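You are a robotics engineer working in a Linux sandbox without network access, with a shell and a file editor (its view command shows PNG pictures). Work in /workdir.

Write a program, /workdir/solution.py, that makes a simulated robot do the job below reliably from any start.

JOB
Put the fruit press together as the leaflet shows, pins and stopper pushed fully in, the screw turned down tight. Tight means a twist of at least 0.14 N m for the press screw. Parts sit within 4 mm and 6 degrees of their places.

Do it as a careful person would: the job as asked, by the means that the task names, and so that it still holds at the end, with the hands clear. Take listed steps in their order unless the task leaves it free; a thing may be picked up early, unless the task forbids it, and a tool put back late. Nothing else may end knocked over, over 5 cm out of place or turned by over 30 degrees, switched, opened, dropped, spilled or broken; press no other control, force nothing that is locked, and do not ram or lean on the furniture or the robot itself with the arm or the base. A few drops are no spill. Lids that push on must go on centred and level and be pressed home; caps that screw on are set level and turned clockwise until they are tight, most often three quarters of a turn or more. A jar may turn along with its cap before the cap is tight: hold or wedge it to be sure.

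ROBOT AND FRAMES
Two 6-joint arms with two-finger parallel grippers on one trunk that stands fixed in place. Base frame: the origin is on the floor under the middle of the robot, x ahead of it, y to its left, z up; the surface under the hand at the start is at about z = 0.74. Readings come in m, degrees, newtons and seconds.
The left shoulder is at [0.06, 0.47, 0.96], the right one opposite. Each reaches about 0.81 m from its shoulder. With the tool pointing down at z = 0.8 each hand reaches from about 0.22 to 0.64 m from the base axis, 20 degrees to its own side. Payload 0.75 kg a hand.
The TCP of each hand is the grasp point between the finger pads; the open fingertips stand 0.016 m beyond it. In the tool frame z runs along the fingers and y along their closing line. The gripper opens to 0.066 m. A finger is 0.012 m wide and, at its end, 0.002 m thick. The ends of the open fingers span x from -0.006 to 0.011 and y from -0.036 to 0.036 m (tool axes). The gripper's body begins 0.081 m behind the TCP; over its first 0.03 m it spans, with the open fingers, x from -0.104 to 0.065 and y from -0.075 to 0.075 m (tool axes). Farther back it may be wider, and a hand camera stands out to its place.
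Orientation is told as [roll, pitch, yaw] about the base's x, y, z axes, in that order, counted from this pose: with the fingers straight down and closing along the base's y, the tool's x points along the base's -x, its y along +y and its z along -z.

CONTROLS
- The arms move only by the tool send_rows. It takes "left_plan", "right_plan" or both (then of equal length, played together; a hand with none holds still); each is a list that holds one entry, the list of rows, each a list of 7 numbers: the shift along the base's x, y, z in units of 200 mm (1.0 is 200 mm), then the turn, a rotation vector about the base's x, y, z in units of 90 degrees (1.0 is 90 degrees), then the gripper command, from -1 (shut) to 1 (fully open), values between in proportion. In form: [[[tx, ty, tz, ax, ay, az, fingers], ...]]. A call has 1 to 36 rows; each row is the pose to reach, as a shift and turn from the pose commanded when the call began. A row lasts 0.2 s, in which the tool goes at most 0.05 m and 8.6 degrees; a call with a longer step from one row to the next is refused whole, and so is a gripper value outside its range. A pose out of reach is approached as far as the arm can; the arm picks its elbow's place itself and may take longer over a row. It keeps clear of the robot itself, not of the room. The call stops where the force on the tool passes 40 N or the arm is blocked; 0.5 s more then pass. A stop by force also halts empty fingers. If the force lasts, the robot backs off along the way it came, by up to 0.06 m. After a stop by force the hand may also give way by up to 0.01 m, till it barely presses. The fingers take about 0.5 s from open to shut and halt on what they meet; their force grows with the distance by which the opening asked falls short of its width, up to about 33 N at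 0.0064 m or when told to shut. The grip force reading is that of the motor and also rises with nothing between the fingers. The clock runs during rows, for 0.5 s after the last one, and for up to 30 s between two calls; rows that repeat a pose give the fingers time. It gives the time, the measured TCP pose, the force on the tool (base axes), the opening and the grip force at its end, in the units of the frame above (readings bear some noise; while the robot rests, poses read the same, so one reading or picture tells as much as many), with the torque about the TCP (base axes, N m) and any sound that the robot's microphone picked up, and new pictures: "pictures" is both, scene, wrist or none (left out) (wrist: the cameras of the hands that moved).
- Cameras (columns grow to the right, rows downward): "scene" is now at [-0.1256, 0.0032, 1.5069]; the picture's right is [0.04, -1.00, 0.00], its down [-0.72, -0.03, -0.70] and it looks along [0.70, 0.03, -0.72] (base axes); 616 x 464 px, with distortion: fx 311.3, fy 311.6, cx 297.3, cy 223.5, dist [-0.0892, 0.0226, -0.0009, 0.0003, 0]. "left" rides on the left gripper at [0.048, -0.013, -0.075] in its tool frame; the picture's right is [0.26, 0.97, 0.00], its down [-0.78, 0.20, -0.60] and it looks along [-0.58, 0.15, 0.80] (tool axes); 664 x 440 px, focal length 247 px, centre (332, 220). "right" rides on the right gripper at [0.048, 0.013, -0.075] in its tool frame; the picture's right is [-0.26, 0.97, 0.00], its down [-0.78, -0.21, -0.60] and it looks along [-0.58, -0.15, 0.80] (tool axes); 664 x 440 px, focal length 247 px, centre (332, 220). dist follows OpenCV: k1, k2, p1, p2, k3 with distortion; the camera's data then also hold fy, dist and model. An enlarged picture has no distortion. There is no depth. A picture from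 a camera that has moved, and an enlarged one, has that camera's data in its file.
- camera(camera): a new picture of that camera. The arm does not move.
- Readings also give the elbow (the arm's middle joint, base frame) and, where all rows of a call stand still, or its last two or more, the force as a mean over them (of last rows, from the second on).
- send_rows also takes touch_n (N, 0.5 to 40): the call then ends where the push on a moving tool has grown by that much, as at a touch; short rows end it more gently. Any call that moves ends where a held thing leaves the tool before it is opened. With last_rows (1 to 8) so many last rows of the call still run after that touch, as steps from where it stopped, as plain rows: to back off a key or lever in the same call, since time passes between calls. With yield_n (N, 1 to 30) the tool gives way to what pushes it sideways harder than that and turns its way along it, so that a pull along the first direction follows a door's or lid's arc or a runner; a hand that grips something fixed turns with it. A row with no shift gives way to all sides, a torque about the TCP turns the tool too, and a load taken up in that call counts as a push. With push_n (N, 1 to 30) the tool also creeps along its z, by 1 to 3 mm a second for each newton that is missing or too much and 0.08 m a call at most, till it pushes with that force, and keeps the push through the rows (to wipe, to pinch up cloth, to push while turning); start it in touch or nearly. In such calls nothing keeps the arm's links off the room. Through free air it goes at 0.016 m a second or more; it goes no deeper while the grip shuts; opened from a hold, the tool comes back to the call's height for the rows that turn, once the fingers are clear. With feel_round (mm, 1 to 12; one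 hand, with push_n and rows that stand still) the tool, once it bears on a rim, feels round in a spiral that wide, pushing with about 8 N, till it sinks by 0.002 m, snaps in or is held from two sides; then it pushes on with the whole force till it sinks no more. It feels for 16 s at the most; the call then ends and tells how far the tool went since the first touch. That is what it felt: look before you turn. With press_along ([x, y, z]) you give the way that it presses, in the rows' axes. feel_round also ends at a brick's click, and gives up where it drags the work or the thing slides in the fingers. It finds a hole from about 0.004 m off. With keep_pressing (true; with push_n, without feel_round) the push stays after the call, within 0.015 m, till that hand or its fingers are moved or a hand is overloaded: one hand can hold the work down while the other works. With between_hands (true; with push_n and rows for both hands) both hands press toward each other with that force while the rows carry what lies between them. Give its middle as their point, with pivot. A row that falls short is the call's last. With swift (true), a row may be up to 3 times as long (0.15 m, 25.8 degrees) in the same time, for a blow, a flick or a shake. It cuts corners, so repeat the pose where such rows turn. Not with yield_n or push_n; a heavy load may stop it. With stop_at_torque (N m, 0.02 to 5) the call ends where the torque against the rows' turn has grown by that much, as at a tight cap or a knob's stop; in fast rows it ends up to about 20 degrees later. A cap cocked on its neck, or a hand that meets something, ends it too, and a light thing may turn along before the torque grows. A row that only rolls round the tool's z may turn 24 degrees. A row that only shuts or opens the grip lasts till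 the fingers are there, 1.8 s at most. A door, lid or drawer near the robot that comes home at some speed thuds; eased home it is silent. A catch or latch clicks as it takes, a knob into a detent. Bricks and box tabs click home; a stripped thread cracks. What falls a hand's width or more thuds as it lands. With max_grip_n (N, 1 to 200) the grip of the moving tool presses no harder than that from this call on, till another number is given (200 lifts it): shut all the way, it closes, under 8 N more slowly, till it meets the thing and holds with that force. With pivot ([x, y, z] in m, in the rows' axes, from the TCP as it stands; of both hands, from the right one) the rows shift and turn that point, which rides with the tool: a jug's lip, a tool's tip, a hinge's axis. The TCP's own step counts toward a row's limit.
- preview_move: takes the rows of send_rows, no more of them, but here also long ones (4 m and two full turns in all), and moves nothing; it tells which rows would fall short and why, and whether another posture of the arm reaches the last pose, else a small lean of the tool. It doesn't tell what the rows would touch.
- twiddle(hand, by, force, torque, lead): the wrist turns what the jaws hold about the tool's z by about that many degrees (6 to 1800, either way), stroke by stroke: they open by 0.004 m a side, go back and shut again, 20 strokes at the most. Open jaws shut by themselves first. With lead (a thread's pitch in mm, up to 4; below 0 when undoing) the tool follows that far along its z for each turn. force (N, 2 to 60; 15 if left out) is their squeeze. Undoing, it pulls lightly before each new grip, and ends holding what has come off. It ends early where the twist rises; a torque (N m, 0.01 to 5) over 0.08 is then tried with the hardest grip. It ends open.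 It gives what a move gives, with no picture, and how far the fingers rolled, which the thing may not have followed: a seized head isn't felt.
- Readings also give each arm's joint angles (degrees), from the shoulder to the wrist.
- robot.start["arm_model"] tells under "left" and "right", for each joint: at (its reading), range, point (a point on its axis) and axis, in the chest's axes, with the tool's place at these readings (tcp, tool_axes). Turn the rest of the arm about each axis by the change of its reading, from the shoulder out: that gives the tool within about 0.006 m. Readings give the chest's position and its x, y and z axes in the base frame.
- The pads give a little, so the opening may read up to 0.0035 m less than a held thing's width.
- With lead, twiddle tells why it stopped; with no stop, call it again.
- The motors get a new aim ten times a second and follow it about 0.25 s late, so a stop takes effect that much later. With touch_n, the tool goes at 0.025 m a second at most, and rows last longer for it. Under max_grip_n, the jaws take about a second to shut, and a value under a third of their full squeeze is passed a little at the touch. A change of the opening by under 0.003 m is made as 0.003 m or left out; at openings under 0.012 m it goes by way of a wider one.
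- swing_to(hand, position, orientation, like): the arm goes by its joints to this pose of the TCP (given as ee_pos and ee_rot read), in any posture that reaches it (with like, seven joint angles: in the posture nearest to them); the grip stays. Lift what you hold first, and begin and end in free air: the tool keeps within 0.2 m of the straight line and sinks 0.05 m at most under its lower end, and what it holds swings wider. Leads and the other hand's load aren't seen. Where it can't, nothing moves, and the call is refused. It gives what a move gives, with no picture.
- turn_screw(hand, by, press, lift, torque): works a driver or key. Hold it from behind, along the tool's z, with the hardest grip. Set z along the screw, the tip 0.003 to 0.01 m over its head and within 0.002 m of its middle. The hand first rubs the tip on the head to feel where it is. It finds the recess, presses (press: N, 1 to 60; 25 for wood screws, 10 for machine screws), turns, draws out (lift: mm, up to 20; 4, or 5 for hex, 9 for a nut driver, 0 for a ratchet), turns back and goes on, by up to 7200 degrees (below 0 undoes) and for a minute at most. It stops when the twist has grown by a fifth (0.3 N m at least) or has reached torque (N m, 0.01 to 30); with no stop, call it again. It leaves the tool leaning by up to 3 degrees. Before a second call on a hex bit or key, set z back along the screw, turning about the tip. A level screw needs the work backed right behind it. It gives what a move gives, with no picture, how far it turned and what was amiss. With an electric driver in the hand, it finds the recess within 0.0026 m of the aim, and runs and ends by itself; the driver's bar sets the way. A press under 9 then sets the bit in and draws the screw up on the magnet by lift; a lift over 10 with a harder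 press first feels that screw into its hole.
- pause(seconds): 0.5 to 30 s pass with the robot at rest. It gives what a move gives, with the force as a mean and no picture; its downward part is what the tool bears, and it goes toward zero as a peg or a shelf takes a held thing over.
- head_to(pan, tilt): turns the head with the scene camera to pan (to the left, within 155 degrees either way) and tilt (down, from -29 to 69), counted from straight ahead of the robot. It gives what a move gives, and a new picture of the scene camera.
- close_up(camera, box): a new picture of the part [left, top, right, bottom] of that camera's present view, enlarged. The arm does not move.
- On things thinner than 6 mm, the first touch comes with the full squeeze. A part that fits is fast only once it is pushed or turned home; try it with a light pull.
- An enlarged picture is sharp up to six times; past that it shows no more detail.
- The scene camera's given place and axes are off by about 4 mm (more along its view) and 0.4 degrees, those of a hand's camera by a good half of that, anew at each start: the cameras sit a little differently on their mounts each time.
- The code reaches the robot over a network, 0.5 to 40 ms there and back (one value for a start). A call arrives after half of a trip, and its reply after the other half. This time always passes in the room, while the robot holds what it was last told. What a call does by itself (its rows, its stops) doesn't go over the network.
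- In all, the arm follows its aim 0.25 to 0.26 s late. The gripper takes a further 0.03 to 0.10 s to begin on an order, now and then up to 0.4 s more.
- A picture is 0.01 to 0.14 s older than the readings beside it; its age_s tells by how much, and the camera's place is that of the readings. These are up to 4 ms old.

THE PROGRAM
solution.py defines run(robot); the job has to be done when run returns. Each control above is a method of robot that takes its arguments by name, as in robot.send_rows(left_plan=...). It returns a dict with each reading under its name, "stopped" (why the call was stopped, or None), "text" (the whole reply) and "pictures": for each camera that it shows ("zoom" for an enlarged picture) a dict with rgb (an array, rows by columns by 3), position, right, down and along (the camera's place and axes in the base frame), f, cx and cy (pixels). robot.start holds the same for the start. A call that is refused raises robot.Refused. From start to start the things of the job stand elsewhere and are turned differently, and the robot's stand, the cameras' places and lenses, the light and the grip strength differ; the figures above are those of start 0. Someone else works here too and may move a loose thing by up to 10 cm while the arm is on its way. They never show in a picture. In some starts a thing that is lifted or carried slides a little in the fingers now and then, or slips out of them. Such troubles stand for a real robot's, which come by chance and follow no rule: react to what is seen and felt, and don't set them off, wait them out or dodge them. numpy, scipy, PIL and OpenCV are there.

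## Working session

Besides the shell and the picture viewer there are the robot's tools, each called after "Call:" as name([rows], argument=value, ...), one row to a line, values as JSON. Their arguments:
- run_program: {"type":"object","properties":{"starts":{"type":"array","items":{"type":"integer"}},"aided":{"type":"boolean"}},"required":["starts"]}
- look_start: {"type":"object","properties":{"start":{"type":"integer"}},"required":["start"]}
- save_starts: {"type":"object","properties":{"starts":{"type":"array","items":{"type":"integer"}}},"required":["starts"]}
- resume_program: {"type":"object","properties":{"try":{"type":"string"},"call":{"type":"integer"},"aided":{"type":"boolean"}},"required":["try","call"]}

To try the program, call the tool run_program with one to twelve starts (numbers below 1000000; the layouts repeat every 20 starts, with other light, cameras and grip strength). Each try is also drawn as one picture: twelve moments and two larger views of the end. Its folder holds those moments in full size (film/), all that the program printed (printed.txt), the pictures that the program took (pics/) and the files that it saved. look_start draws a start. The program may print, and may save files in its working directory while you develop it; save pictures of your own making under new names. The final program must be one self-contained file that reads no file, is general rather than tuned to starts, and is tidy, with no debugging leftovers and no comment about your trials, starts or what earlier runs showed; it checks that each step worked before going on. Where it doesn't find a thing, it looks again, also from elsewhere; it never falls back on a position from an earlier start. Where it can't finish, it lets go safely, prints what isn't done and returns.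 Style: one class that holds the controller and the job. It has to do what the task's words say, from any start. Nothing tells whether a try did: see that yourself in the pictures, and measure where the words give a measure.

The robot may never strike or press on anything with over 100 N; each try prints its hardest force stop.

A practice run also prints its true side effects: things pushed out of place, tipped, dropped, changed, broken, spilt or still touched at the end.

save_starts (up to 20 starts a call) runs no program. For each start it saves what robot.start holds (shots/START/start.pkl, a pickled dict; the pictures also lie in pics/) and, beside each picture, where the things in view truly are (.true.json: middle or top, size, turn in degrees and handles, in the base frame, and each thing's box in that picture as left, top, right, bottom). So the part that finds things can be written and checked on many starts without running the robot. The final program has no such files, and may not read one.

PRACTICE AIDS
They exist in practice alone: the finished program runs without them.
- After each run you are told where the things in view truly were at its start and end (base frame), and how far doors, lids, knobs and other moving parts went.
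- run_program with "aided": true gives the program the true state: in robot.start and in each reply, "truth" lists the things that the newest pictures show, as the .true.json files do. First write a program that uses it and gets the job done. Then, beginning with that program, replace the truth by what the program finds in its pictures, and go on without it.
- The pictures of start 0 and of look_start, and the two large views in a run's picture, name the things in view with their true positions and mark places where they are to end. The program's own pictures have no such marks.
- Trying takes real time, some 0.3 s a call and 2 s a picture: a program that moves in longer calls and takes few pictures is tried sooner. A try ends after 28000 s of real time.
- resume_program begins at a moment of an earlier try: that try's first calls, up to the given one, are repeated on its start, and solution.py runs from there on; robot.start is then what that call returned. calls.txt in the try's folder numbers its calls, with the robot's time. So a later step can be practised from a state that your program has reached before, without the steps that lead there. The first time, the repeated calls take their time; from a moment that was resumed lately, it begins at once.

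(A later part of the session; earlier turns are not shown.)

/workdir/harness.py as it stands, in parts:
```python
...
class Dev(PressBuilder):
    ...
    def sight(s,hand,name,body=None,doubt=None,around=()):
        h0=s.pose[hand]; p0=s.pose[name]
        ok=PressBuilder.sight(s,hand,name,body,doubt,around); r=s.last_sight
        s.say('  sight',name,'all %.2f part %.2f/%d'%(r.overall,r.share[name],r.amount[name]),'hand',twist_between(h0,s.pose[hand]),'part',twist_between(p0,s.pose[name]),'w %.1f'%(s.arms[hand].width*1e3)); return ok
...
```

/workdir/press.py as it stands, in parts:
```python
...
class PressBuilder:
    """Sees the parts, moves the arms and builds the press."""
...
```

```bash
cd /workdir && ls && cat solution.py && cat harness.py && wc -l src/*.py
```

```text
__pycache__
build.sh
dv.py
ed.py
ex_core.py
fs.py
g3.py
g5.py
g_base.py
geo.py
harness.py
ins.py
lg.py
mont.py
mv.py
old
p1.py
p2.py
p3.py
p4.py
p5.py
p6.py
pics
press.py
runs
rv.py
shots
sm.sh
solution.py
src
st.py
start0
sv.py
tmp
util.py
import sys; sys.path.insert(0,'/workdir')
from harness import *
def run(robot):
    b=fresh(robot)
    try:
        b.prepare(0)
        for k in range(3):
            b.move('screw',(lambda p:p)(seat(b.pose['block']@at(z=4),42,41,.75,turns=(0,180)))); b.tried['screw','right',-1]=0
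            for key in list(b.tried): pass
            b.take_stock()
        for k in range(2):
            b.bring('yoke',b.places()['yoke']); b.take_stock()
            if k<1: del b.done['yoke']; b.move('yoke',b.berths('yoke')[0]); b.take_stock()
        for n in ('pin 0','pin 1'):
            b.bring(n,b.places()[n]); b.truth(n)
        for k in range(2):
          for n in ('pin 0','pin 1'):
            b.press_in(n,b.done[n],b.push_in(n,b.done[n],0)); b.truth(n)
    except Exception: traceback.print_exc(limit=-3); b.mark('fail')
    finish(b); print('\n'*1500)
"""practice harness: logs calls, draws fits, saves state"""
import sys,os,pickle,time,traceback
sys.path.insert(0,'/workdir')
import press
from press import *
from dv import overlay
from PIL import Image
np.set_printoptions(precision=2,suppress=True,linewidth=200)
S6=np.array([1e3]*3+[57.3]*3)
class Rob:
    def __init__(s,r,n=0): s.r=r; s.n=n; s.start=r.start; s.Refused=r.Refused; s.last=r.start; s.truth={}; s.log=[]; s.moves=[]
    def __getattr__(s,k):
        f=getattr(s.r,k)
        def g(**kw):
            r=f(**kw); s.n+=1
            if 'left_ee_pos' in r:
                s.last=r
                if r['stopped']: print('#',s.n,'STOP',r['stopped'])
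                for l in r['text'].split('\n'):
                    if any(w in l for w in('sound','heard','click','thud','crack','short','slip')): print('#',s.n,l[:150])
            if 'truth' in r: s.truth=r['truth']
            s.log.append((s.n,k,r.get('text')))
            return r
        return g
class Dev(PressBuilder):
    draw=True
    def fit(s,views,free,names=None,hunt=True):
        top=sys._getframe(1).f_code.co_name not in('search','review')
        if top and s.draw: pre=pickle.dumps((s.pose,s.parent,free,names,hunt,[(v.camera,v.f,v.centre,v.n) for v in views]))
        r=PressBuilder.fit(s,views,free,names,hunt)
        if top and s.draw:
            os.makedirs('fits',exist_ok=True); s.k=getattr(s,'k',0)+1
            open(f'fits/{views[-1].n:04d}_{s.k}.pkl','wb').write(pre)
            for v in views: Image.fromarray(overlay(s,v,names)).save(f'fits/{v.n:04d}.jpg',quality=88)
        return r
    def review(s,views,name,guesses,*a):
        r=PressBuilder.review(s,views,name,guesses,*a)
        if s.draw:
            os.makedirs('fits',exist_ok=True)
            for v in views: Image.fromarray(overlay(s,v)).save(f'fits/{v.n:04d}.jpg',quality=88)
        return r
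    def say(s,*w): print(s.robot.n,*[(x*S6).round(1) if isinstance(x,np.ndarray) and x.shape==(6,) else (round(x,3) if isinstance(x,float) else x) for x in w])
    def follow(s,hand,path,*a,**k):
        arm=s.arms[hand]; q0=arm.joints; tr=arm.trim.copy(); r=PressBuilder.follow(s,hand,path,*a,**k)
        s.robot.moves.append(dict(n=s.robot.n,hand=hand,q0=q0,path=np.array(path),q=arm.joints,trim=tr,holds=arm.holds,free=(a[0] if a else k.get('push')) is None,force=arm.force)); return r
    def sight(s,hand,name,body=None,doubt=None,around=()):
        h0=s.pose[hand]; p0=s.pose[name]
        ok=PressBuilder.sight(s,hand,name,body,doubt,around); r=s.last_sight
        s.say('  sight',name,'all %.2f part %.2f/%d'%(r.overall,r.share[name],r.amount[name]),'hand',twist_between(h0,s.pose[hand]),'part',twist_between(p0,s.pose[name]),'w %.1f'%(s.arms[hand].width*1e3)); return ok
    def view_of(s,c,p):
        v=PressBuilder.view_of(s,c,p); v.n=s.robot.n; return v
    def truth(s,name):
        """truth of the thing nearest to the model's, against the model (both relative to the base)"""
        T=s.robot.truth
        if isinstance(T,dict): T=T.get('things',[])
        if not T: return
        off=s.pose['base'][:3,3]-(.585,.05,.74); sk=SHAPES[kind_of(name)].skin
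        mid=carry(s.pose[name],((sk.min(0)+sk.max(0))/2)[None])[0]-off
        t=min(T,key=lambda t:np.linalg.norm(np.array(t['centre'])-mid))
        print('   TRUTH',name,t['name'],(np.array(t['centre'])*1e3).round(1),t['yaw'],t['tilt'],'model',(mid*1e3).round(1))
    def mark(s,tag):
        d={k:v for k,v in s.__dict__.items() if k!='robot'}
        pickle.dump((d,s.robot.n,s.robot.start),open(f'state_{s.robot.n}.pkl','wb')); print('== MARK',tag,s.robot.n,'t',s.robot.last['time_s'])
def fresh(robot): return Dev(Rob(robot))
def resume(robot,run,n):
    import glob
    d,n,start=pickle.load(open(glob.glob(f'/workdir/runs/{run:03d}_*/state_{n}.pkl')[0] if isinstance(run,int) else f'/workdir/runs/{run}/state_{n}.pkl','rb'))
    b=Dev.__new__(Dev); b.__dict__.update(d); b.robot=Rob(robot,n); b.robot.start=start
    for name in b.things(): b.shape[name]=SHAPES[kind_of(name)]
    for k,v in dict(tried=Counter(),lost=set(),strayed=set(),ready=True,tight=False).items(): b.__dict__.setdefault(k,v)
    b.parent["leaflet"]="rack"
    if isinstance(b.done,list): b.done={n:(b.places()[n] if n in b.places() else b.slots()[k]) for k,n in enumerate(b.done)}
    for n,p in b.places().items():
        if n not in b.done and b.shortfall(n,p)[1]<6 and abs(b.shortfall(n,p)[0])<6: b.done[n]=p
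    for h,a in b.arms.items():
        for f in (1,-1): b.shape[f'{h} finger {f}']=finger_shape(f)
        if h+' grip' not in b.pose: b.add(h+' grip',None,b.pose[h],h)
        a.__dict__.setdefault('adrift',False); a.__dict__.setdefault("way_back",UP); a.__dict__.setdefault('held_width',a.width)
        if a.trim.ndim>1: a.trim=a.trim[0]*.3
    return b
def finish(b): pickle.dump(b.robot.log,open('log.pkl','wb')); pickle.dump(b.robot.moves,open('moves.pkl','wb'))
   554 src/a_geometry.py
   248 src/b_vision.py
   100 src/c_search.py
   280 src/d_motion.py
   123 src/e_survey.py
   356 src/f_handling.py
   333 src/g_job.py
  1994 total
```

```bash
cd /workdir && python - <<'E'
s=open('harness.py').read()
s=s.replace("def sight(s,hand,name,body=None,doubt=None,around=()):","def sight(s,hand,name,*a,**k):").replace("ok=PressBuilder.sight(s,hand,name,body,doubt,around)","ok=PressBuilder.sight(s,hand,name,*a,**k)")
open('harness.py','w').write(s)
E
cat src/f_handling.py
```

```text
    # ------------------------------------------------------------ choosing grasps

    def strain(self, hand, pose, hull, obstacles):
        """How awkward a pose of the hand is: zero with room and reach to spare, infinite with none."""
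        joints = self.joints_for(hand, pose)
        if joints is None or joints[2] < 26:
            return np.inf
        room = self.arm_room(hand, joints, hull, obstacles)
        spare = np.array([(66 - joints[1]) / 7, (joints[2] - 22) / 32, (joints[4] - 6) / 16,
                          (168 - abs(joints[3:]).max()) / 20, (room + 0.0005) / 0.006])
        return np.maximum(1 / spare - 1, 0).sum() if spare.min() > 0 else np.inf

    def leaned(self, hand, pose, degrees):
        """The tool turned about its point so that the wrist comes nearer to the shoulder."""
        axis = unit(np.cross(pose[:3, 2], pose[:3, 3] - SHOULDER[hand]))
        return twisted(pose, np.r_[0, 0, 0, np.radians(degrees) * axis])

    def way_to_take(self, hand, name, grasp, obstacles):
        """The least awkward pose for this grasp on the part where it is."""
        hull, options = self.hull(hand, grasp.opening), []
        for yaw in TURNS[kind_of(name)]:
            pose = self.pose[name] @ at(yaw=yaw) @ grasp.pose
            for lean in (0, 3, 6):
                tool = self.leaned(hand, pose, lean)
                options.append(Record(cost=self.strain(hand, tool, hull, obstacles) + lean / 6, yaw=yaw,
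                                      tool=inverse(self.pose[name]) @ tool))
                if options[-1].cost < 0.5 + lean / 6:
                    break
        return min(options, key=lambda option: option.cost)

    def way_to_leave(self, hand, name, tool, width, place, obstacles):
        """The least awkward turn of the part in its place, and depth for letting go, with the tool so on the part."""
        hull, options = self.hull(hand, width + 0.004), []
        for yaw in place.turns or TURNS[kind_of(name)]:
            mouth = shifted(place.pose @ at(yaw=yaw), -place.depth * place.axis)
            before = self.strain(hand, shifted(mouth, -(place.lead + 0.015) * place.axis) @ tool, hull, obstacles) / 2
            for depth in np.unique(np.minimum(place.least + np.array([0, 3, 6, 12]) * MM, place.most)):
                cost = before + (place.most - depth) / 0.02
                if cost < np.inf:
                    cost += self.strain(hand, shifted(mouth, depth * place.axis) @ tool, hull, obstacles)
                options.append(Record(cost=cost, mouth=mouth, depth=depth))
        return min(options, key=lambda option: option.cost)

    def around_place(self, name, place, ignore=()):
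        """The solids that the hand has to keep clear of when it leaves a part in its place."""
        return self.solids([thing for thing in self.things()
                            if thing not in (name, *ignore) and kind_of(thing) != place.snug])

    def plan(self, name, place, hands=SIDE, ignore=()):
        """The least awkward hand and grasp for bringing a part to a place; one that was tried before counts as worse."""
        best, kind = Record(cost=np.inf), kind_of(name)
        here = self.solids([thing for thing in self.things() if thing not in ignore])
        there = self.around_place(name, place, ignore)
        choice = GRASPS[kind] + RESCUES.get(kind, []) * (name in self.strayed)
        for hand, (index, grasp) in product(hands, enumerate(choice)):
            cost = grasp.bother + self.tried[name, hand, index]
            if cost < best.cost:
                take = self.way_to_take(hand, name, grasp, here)
                cost += take.cost
            if cost < best.cost:
                cost += self.way_to_leave(hand, name, grasp.pose, grasp.width, place, there).cost
            if cost < best.cost:
                best = Record(cost=cost, hand=hand, grasp=grasp, index=index, take=take)
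        return best

    def way_out(self, hand, pose, width):
        """A shift that takes the open fingers clear of what lies between them."""
        hull, obstacles, options = self.hull(hand, width), self.obstacles(hand), []
        for angle in range(-90, 91, 15):
            shift = -0.04 * pose[:3, :3] @ turn('y', angle)[:, 2]
            if shift[2] > -0.003:
                costs = [self.strain(hand, shifted(pose, share * shift), hull, obstacles) for share in (0.2, 0.5, 1)]
                options.append((np.minimum(costs, 50).sum() + abs(angle) / 200 - 10 * shift[2], shift))
        return min(options, key=lambda option: option[0])[1]

    # ------------------------------------------------------------ taking and placing

    def sight(self, hand, name, body=None, doubt=None, around=(), slides=()):
        """Look at a part with the hand's and the scene's camera, and fit the hand and the body that bears the part.

        The body may be well off its known pose, or have slid down by so much. Tells whether the part was seen.
        """
        body, doubt = (name, self.looseness(name)) if body is None else (body, doubt)
        views = [self.look(hand), self.look('scene', np.concatenate([self.bounds(name), *around]))]
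        result = self.fit(views, {hand: self.hand_spread(hand), body: doubt})
        first, options = self.pose[body], []
        for slide, scale in ((0, 1), (0, 4), *product(slides, [2])):
            self.put(body, shifted(first, -slide * UP))
            trial = self.fit(views, {body: scale * doubt}, self.visible(body))
            options.append((trial.evidence - 1.5 - 0.04 * trial.shown, self.pose[body]) if options
                           else (trial.evidence, first))
        self.put(body, max(options, key=lambda option: option[0])[1])
        if self.pose[body] is not first:
            result = self.fit(views, {hand: self.hand_spread(hand), body: doubt}, hunt=False)
        if result.overall > 0.45:
            self.learn(hand, result)
        self.last_sight = result
        return result.share[name] > 0.45

    def sight_load(self, hand, scale=1.0, around=()):
        """Find how the held part sits in the fingers; it may have slid or swung there."""
        name = self.arms[hand].holds
        if not self.grips(hand):
            raise RuntimeError(f'the {name} has slipped out of the fingers')
        doubt = spread(scale * np.array([1, 0.4, 1]), scale * np.array([1, 1.5, 0.7]), self.pose[hand][:3, :3])
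        self.pose[f'{hand} grip'] = self.pose[hand]
        if not self.sight(hand, name, f'{hand} grip', doubt, around, (0.004, 0.008, 0.012, 0.017)):
            held, pads = self.pose[name], self.pose[hand] @ at(z=8)
            guesses = [shifted(pads @ at(pitch=swing) @ inverse(pads) @ held, -slide * UP)
                       for swing in range(-70, 71, 7) for slide in (0, 0.007)]
            self.strayed.add(name)
            views = [self.look(hand), self.look('scene', self.bounds(name), 0.06)]
            if self.review(views, name, guesses).overall < 0.5:
                self.put(name, held)
                raise RuntimeError(f'the {name} is not seen in the fingers')

    def grips(self, hand):
        """Whether the fingers still stand as far apart as on the part that they took."""
        arm = self.arms[hand]
        return arm.holds is not None and arm.width > max(arm.held_width - 0.006, 0.001)

    def grip(self, name, plan):
        """Shut the fingers on a part; where that fails, they open and draw back."""
        if plan.cost == np.inf:
            raise RuntimeError(f'no grasp serves for the {name}')
        hand, grasp, arm = plan.hand, plan.grasp, self.arms[plan.hand]
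        self.park(OTHER[hand])
        shift = self.way_out(hand, self.pose[name] @ plan.take.tool, grasp.opening)
        arm.grip = grasp.opening
        self.travel(hand, shifted(self.pose[name] @ plan.take.tool, shift))
        if not self.sight(hand, name):
            self.lost.add(name)
            raise RuntimeError(f'the {name} is not where it was')
        self.tried[name, hand, plan.index] += 1
        tool = self.pose[name] @ plan.take.tool
        self.glide(hand, tool, push=STILL if name in self.strayed else None)
        self.settle(hand, hand, tool, tool[:3, 2], 0.0015, 3)
        if gap(self.pose[hand], tool)[0] > 4:
            self.set_fingers(hand, max(grasp.width + 0.005, 0.0125))
            self.glide(hand, tool, 0.003, STILL)
        if gap(self.pose[hand], tool)[0] < 6:
            self.set_fingers(hand, 0)
            if max(grasp.width - 0.006, 0.001) < arm.width < grasp.width + 0.003:
                self.hold(hand, name, self.pose[name] @ at(yaw=plan.take.yaw) @ grasp.pose)
                return
            self.set_fingers(hand, grasp.opening)
        self.glide(hand, shifted(self.pose[hand], shift), push=STILL)
        self.lost.add(name)
        raise RuntimeError(f'the fingers have missed the {name}')

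    def take(self, name, plan):
        self.grip(name, plan)
        if not self.lift(plan.hand):
            self.let_go(plan.hand)
            self.lost.add(name)
            raise RuntimeError(f'the {name} has not come along')
        self.sight_load(plan.hand, 2)

    def hold(self, hand, name, meant):
        """Let a part ride on the hand, squared up between the fingers as the grasp was meant."""
        tool, arm = self.pose[hand], self.arms[hand]
        squared = twisted(meant, np.r_[tool[:3, 1] * ((tool[:3, 3] - meant[:3, 3]) @ tool[:3, 1]),
                                       np.cross(meant[:3, 1], tool[:3, 1])])
        self.put(name, squared @ inverse(meant) @ self.pose[name])
        self.parent[name], arm.holds, arm.held_width, arm.way_back = f'{hand} grip', name, arm.width, UP
        self.strayed.discard(name)

    def rub(self, hand, pose, axis, radius, force):
        """Lead the held part once round a small circle about a pose, rocking it and pushing it along the axis."""
        across = np.linalg.svd(axis[None])[2][1:]
        angles = np.linspace(0, 2.4 * np.pi, int(10 + 3 * radius / MM))
        twists = [radius * np.r_[(np.cos(angle), np.sin(angle)) @ across, 6 * np.sin(2.3 * angle) * axis] for angle in angles]
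        self.trace(hand, [self.tool_for(hand, twisted(pose, twist)) for twist in twists + [np.zeros(6)]], force * axis)

    def slide(self, hand, origin, axis, goal, force=0):
        """Lead the held part along a line, to so far from its origin; where it binds, rub it and push harder.

        Returns how far it has got.
        """
        name, stalls = self.arms[hand].holds, 0
        reached = (self.pose[name] - origin)[:3, 3] @ axis
        while reached < goal - 0.0016 and stalls < 5 and self.grips(hand):
            step = min(goal - reached, 0.004 if stalls else np.clip(reached, 0.009, 0.02))
            pose, push = shifted(origin, (reached + step) * axis), force + (0, 1, 2.5, 4, 6)[stalls]
            if stalls < 2:
                self.glide(hand, self.tool_for(hand, pose), 0.004, push * axis)
            else:
                self.rub(hand, pose, axis, 0.0015, push)
            before, reached = reached, (self.pose[name] - origin)[:3, 3] @ axis
            stalls = stalls + 1 if reached - before < step / 2 else 0
            self.say('slid', stalls, twist_between(origin, self.pose[name]))
        return reached

    def lift(self, hand, way=UP):
        """Draw the held part out of what it stands in. Tells whether it came."""
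        name = self.arms[hand].holds
        points, obstacles = self.bounds(name), self.obstacles(hand)
        length = next((length for length in np.arange(0.025, 0.11, 0.005)
                       if self.room(points + length * way, obstacles) > 0.012), 0.03)
        return self.slide(hand, self.pose[name], way, length, 1.5 * way[2]) > length - 0.012 and self.grips(hand)

    def let_go(self, hand):
        """Open the fingers as far as there is room for them, and draw back. In a narrow place they open gently."""
        arm = self.arms[hand]
        obstacles = self.obstacles(hand, [arm.holds])
        widths = np.clip(arm.width + np.array([24, 18, 13, 9, 6, 3.5]) * MM, 0.0125, OPEN)
        opening = next((width for width in widths
                        if self.room(carry(self.pose[hand], self.hull(hand, width)), obstacles) > 0.004), widths[-1])
        if arm.holds:
            self.parent[arm.holds], arm.holds = None, None
        if opening < arm.width + 0.005:
            self.set_fingers(hand, opening - 0.0035)
        self.set_fingers(hand, opening)
        self.glide(hand, shifted(self.pose[hand], self.way_out(hand, self.pose[hand], opening)), 0.006, STILL)

    def tool_for(self, hand, pose):
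        """The pose of the tool that brings its load to this pose."""
        return pose @ inverse(self.pose[self.arms[hand].holds]) @ self.pose[hand]

    def insert(self, hand, place):
        """Lead the held part into its place, far enough for letting go. Returns the pose that it should sink to."""
        arm, axis = self.arms[hand], place.axis
        name = arm.holds
        leave = self.way_to_leave(hand, name, inverse(self.pose[name]) @ self.pose[hand], arm.width, place,
                                  self.around_place(name, place))
        self.say('leave', leave.cost, leave.depth)
        if leave.cost == np.inf:
            raise RuntimeError(f'the {name} cannot be put in as it is held')
        around, entered = [carry(leave.mouth, self.shape[name].skin)], min(0.003, leave.depth - 0.0015)

        def depth():
            return (self.pose[name] - leave.mouth)[:3, 3] @ axis

        def pose_at(depth):
            return shifted(leave.mouth, depth * axis)

        self.travel(hand, self.tool_for(hand, pose_at(-place.lead - 0.025)))
        arm.way_back = -axis
        self.sight_load(hand, 1, around)
        for attempt in range(6):
            if attempt:
                self.slide(hand, leave.mouth, -axis, 0.009 - entered, 1)
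            self.glide(hand, self.tool_for(hand, pose_at(entered - 0.007)), push=STILL if attempt else None)
            self.sight_load(hand, 0.5, around)
            ok = self.settle(hand, name, pose_at(entered - 0.006), axis, place.play, 3)
            self.say('settled', ok, twist_between(leave.mouth, self.pose[name]))
            inside = pose_at(min(entered + 0.001, leave.depth))
            for force in (0, 1):
                if depth() < entered:
                    self.glide(hand, self.tool_for(hand, inside), 0.003, force * axis)
                    self.say('pressed', twist_between(leave.mouth, self.pose[name]))
            for radius in (1.2, 2.4, 3.6)[:attempt + 2]:
                if depth() < entered and self.grips(hand):
                    self.rub(hand, inside, axis, radius * MM, 1.5)
                    self.say('rubbed', twist_between(leave.mouth, self.pose[name]))
            if depth() < entered:
                continue
            if self.slide(hand, leave.mouth, axis, leave.depth) > leave.depth + 0.0015 < place.depth - 0.0015:
                self.glide(hand, self.tool_for(hand, pose_at(leave.depth + 0.0005)), 0.002, STILL)
            self.sight_load(hand, 0.7, around)
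            self.say('in', leave.depth * 1000, twist_between(leave.mouth, self.pose[name]))
            if depth() > min(leave.depth - 0.0025, place.least + 0.002) and gap(leave.mouth, self.pose[name])[1] < 3:
                return pose_at(place.depth)
        raise RuntimeError(f'the {name} does not go in')

    def homed(self, name, place):
        """The pose in its place that is nearest to how a part is turned now."""
        pose = self.pose[name]
        return twisted(pose, np.r_[(place.pose - pose)[:3, 3], np.cross(pose[:3, 2], place.pose[:3, 2])])

    def push_home(self, hand, place):
        """Push the held part along its axis, harder as long as it is not fully in."""
        name = self.arms[hand].holds
        for force in (5, 8, 11):
            goal = shifted(self.homed(name, place), 0.0005 * place.axis - 0.0007 * UP)
            self.glide(hand, self.tool_for(hand, goal), 0.001, force * place.axis)
            self.sight_load(hand)
            self.say('pushed', force, twist_between(self.homed(name, place), self.pose[name]))
            if (place.pose - self.pose[name])[:3, 3] @ place.axis < 0.0008:
                break

    def set_down(self, hand, spot):
        """Put the held part on the table."""
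        arm = self.arms[hand]
        name = arm.holds
        pose = self.way_to_leave(hand, name, inverse(self.pose[name]) @ self.pose[hand], arm.width, spot,
                                 self.around_place(name, spot)).mouth
        self.travel(hand, self.tool_for(hand, shifted(pose, 0.025 * UP)))
        if name not in self.lost:
            self.sight_load(hand)
        self.glide(hand, self.tool_for(hand, shifted(pose, 0.004 * UP)), push=STILL)
        self.glide(hand, self.tool_for(hand, pose), 0.002, -1.5 * UP)
        self.set_fingers(hand, max(arm.width + 0.006, 0.0125))
        self.let_go(hand)
        self.strayed.add(name)

    def leave(self, hand, place):
        """Leave the held part in a place."""
        name = self.arms[hand].holds
        if place.depth == 0:
            self.set_down(hand, place)
            return
        home = self.insert(hand, place)
        if place.axis @ UP > -0.5:
            self.push_home(hand, place)
        self.let_go(hand)
        self.put(name, home)
        self.strayed.discard(name)
        place.pose = home

    def fingertip(self, point, axes):
        """The pose of the tool that has its shut fingertips at a point."""
        return pose_of(point, axes) @ at(*-FINGERTIP)

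    def way_to_poke(self, name, goal, points, way, snug):
        """The least awkward hand and tool poses for pushing a part at a point, the given way, to a goal."""
        around = self.solids([thing for thing in self.things() if thing != name and kind_of(thing) != snug])
        now, then = ((pose @ self.shape[name].frames, self.shape[name].sizes) for pose in (self.pose[name], goal))
        options = []
        choice = product(points, SIDE, range(-60, 61, 20), range(15, 76, 10), (0, 180))
        for index, (point, hand, swing, tilt, roll) in enumerate(choice):
            tool = self.fingertip(point, tool_axes(bearing(point - SHOULDER[hand]) + swing, tilt, roll))
            if self.joints_for(hand, tool) is not None:
                hull = self.hull(hand, 0)
                back = next((length for length in np.arange(0.004, 0.04, 0.002)
                             if self.room(carry(tool, hull) - length * way, now) > 0.0035), np.inf)
                if back < np.inf:
                    ahead = next((length for length in np.arange(-back, 0.04, 0.0005)
                                  if self.room(carry(tool, hull) + length * way, then) < 0), 0.04)
                    start, end = shifted(tool, -back * way), shifted(tool, ahead * way)
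                    cost = sum(self.strain(hand, pose, hull, around) for pose in (start, end, shifted(start, 0.025 * UP)))
                    cost += back / 0.004 + 0.3 * (roll == 180) + 5 * (ahead == 0.04) + 2 * self.tried[name, index]
                    cost += (point[2] - min(other[2] for other in points)) / 0.004
                    options.append(Record(cost=cost, hand=hand, index=index, start=start, end=end))
        return min(options, key=lambda option: option.cost, default=Record(cost=np.inf))

    def poke(self, name, goal, points, way, force=0, snug=''):
        """Push a part at a point with the shut fingertips, the given way, to a goal. Returns the hand that did it."""
        plan = self.way_to_poke(name, goal, points, way, snug)
        self.say('poke', name, plan.cost, *((plan.hand, plan.start[:3, 2], gap(plan.start, plan.end)[0]) if plan.cost < np.inf else ()))
        if plan.cost == np.inf:
            raise RuntimeError(f'no finger gets to the {name}')
        hand = plan.hand
        self.tried[name, plan.index] += 1
        self.park(OTHER[hand])
        self.arms[hand].grip = 0
        self.travel(hand, shifted(plan.start, 0.025 * UP))
        self.sight(hand, name)
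        self.glide(hand, plan.start, 0.006)
        self.settle(hand, hand, plan.start, way, 0.0015, 2)
        self.glide(hand, plan.end, 0.002, force * way)
        self.say('poked', twist_between(plan.end, self.pose[hand]))
        self.glide(hand, shifted(self.pose[hand], -0.007 * way), 0.004, STILL)
        self.glide(hand, shifted(self.pose[hand], 0.03 * UP))
        self.put(name, goal)
        return hand
```

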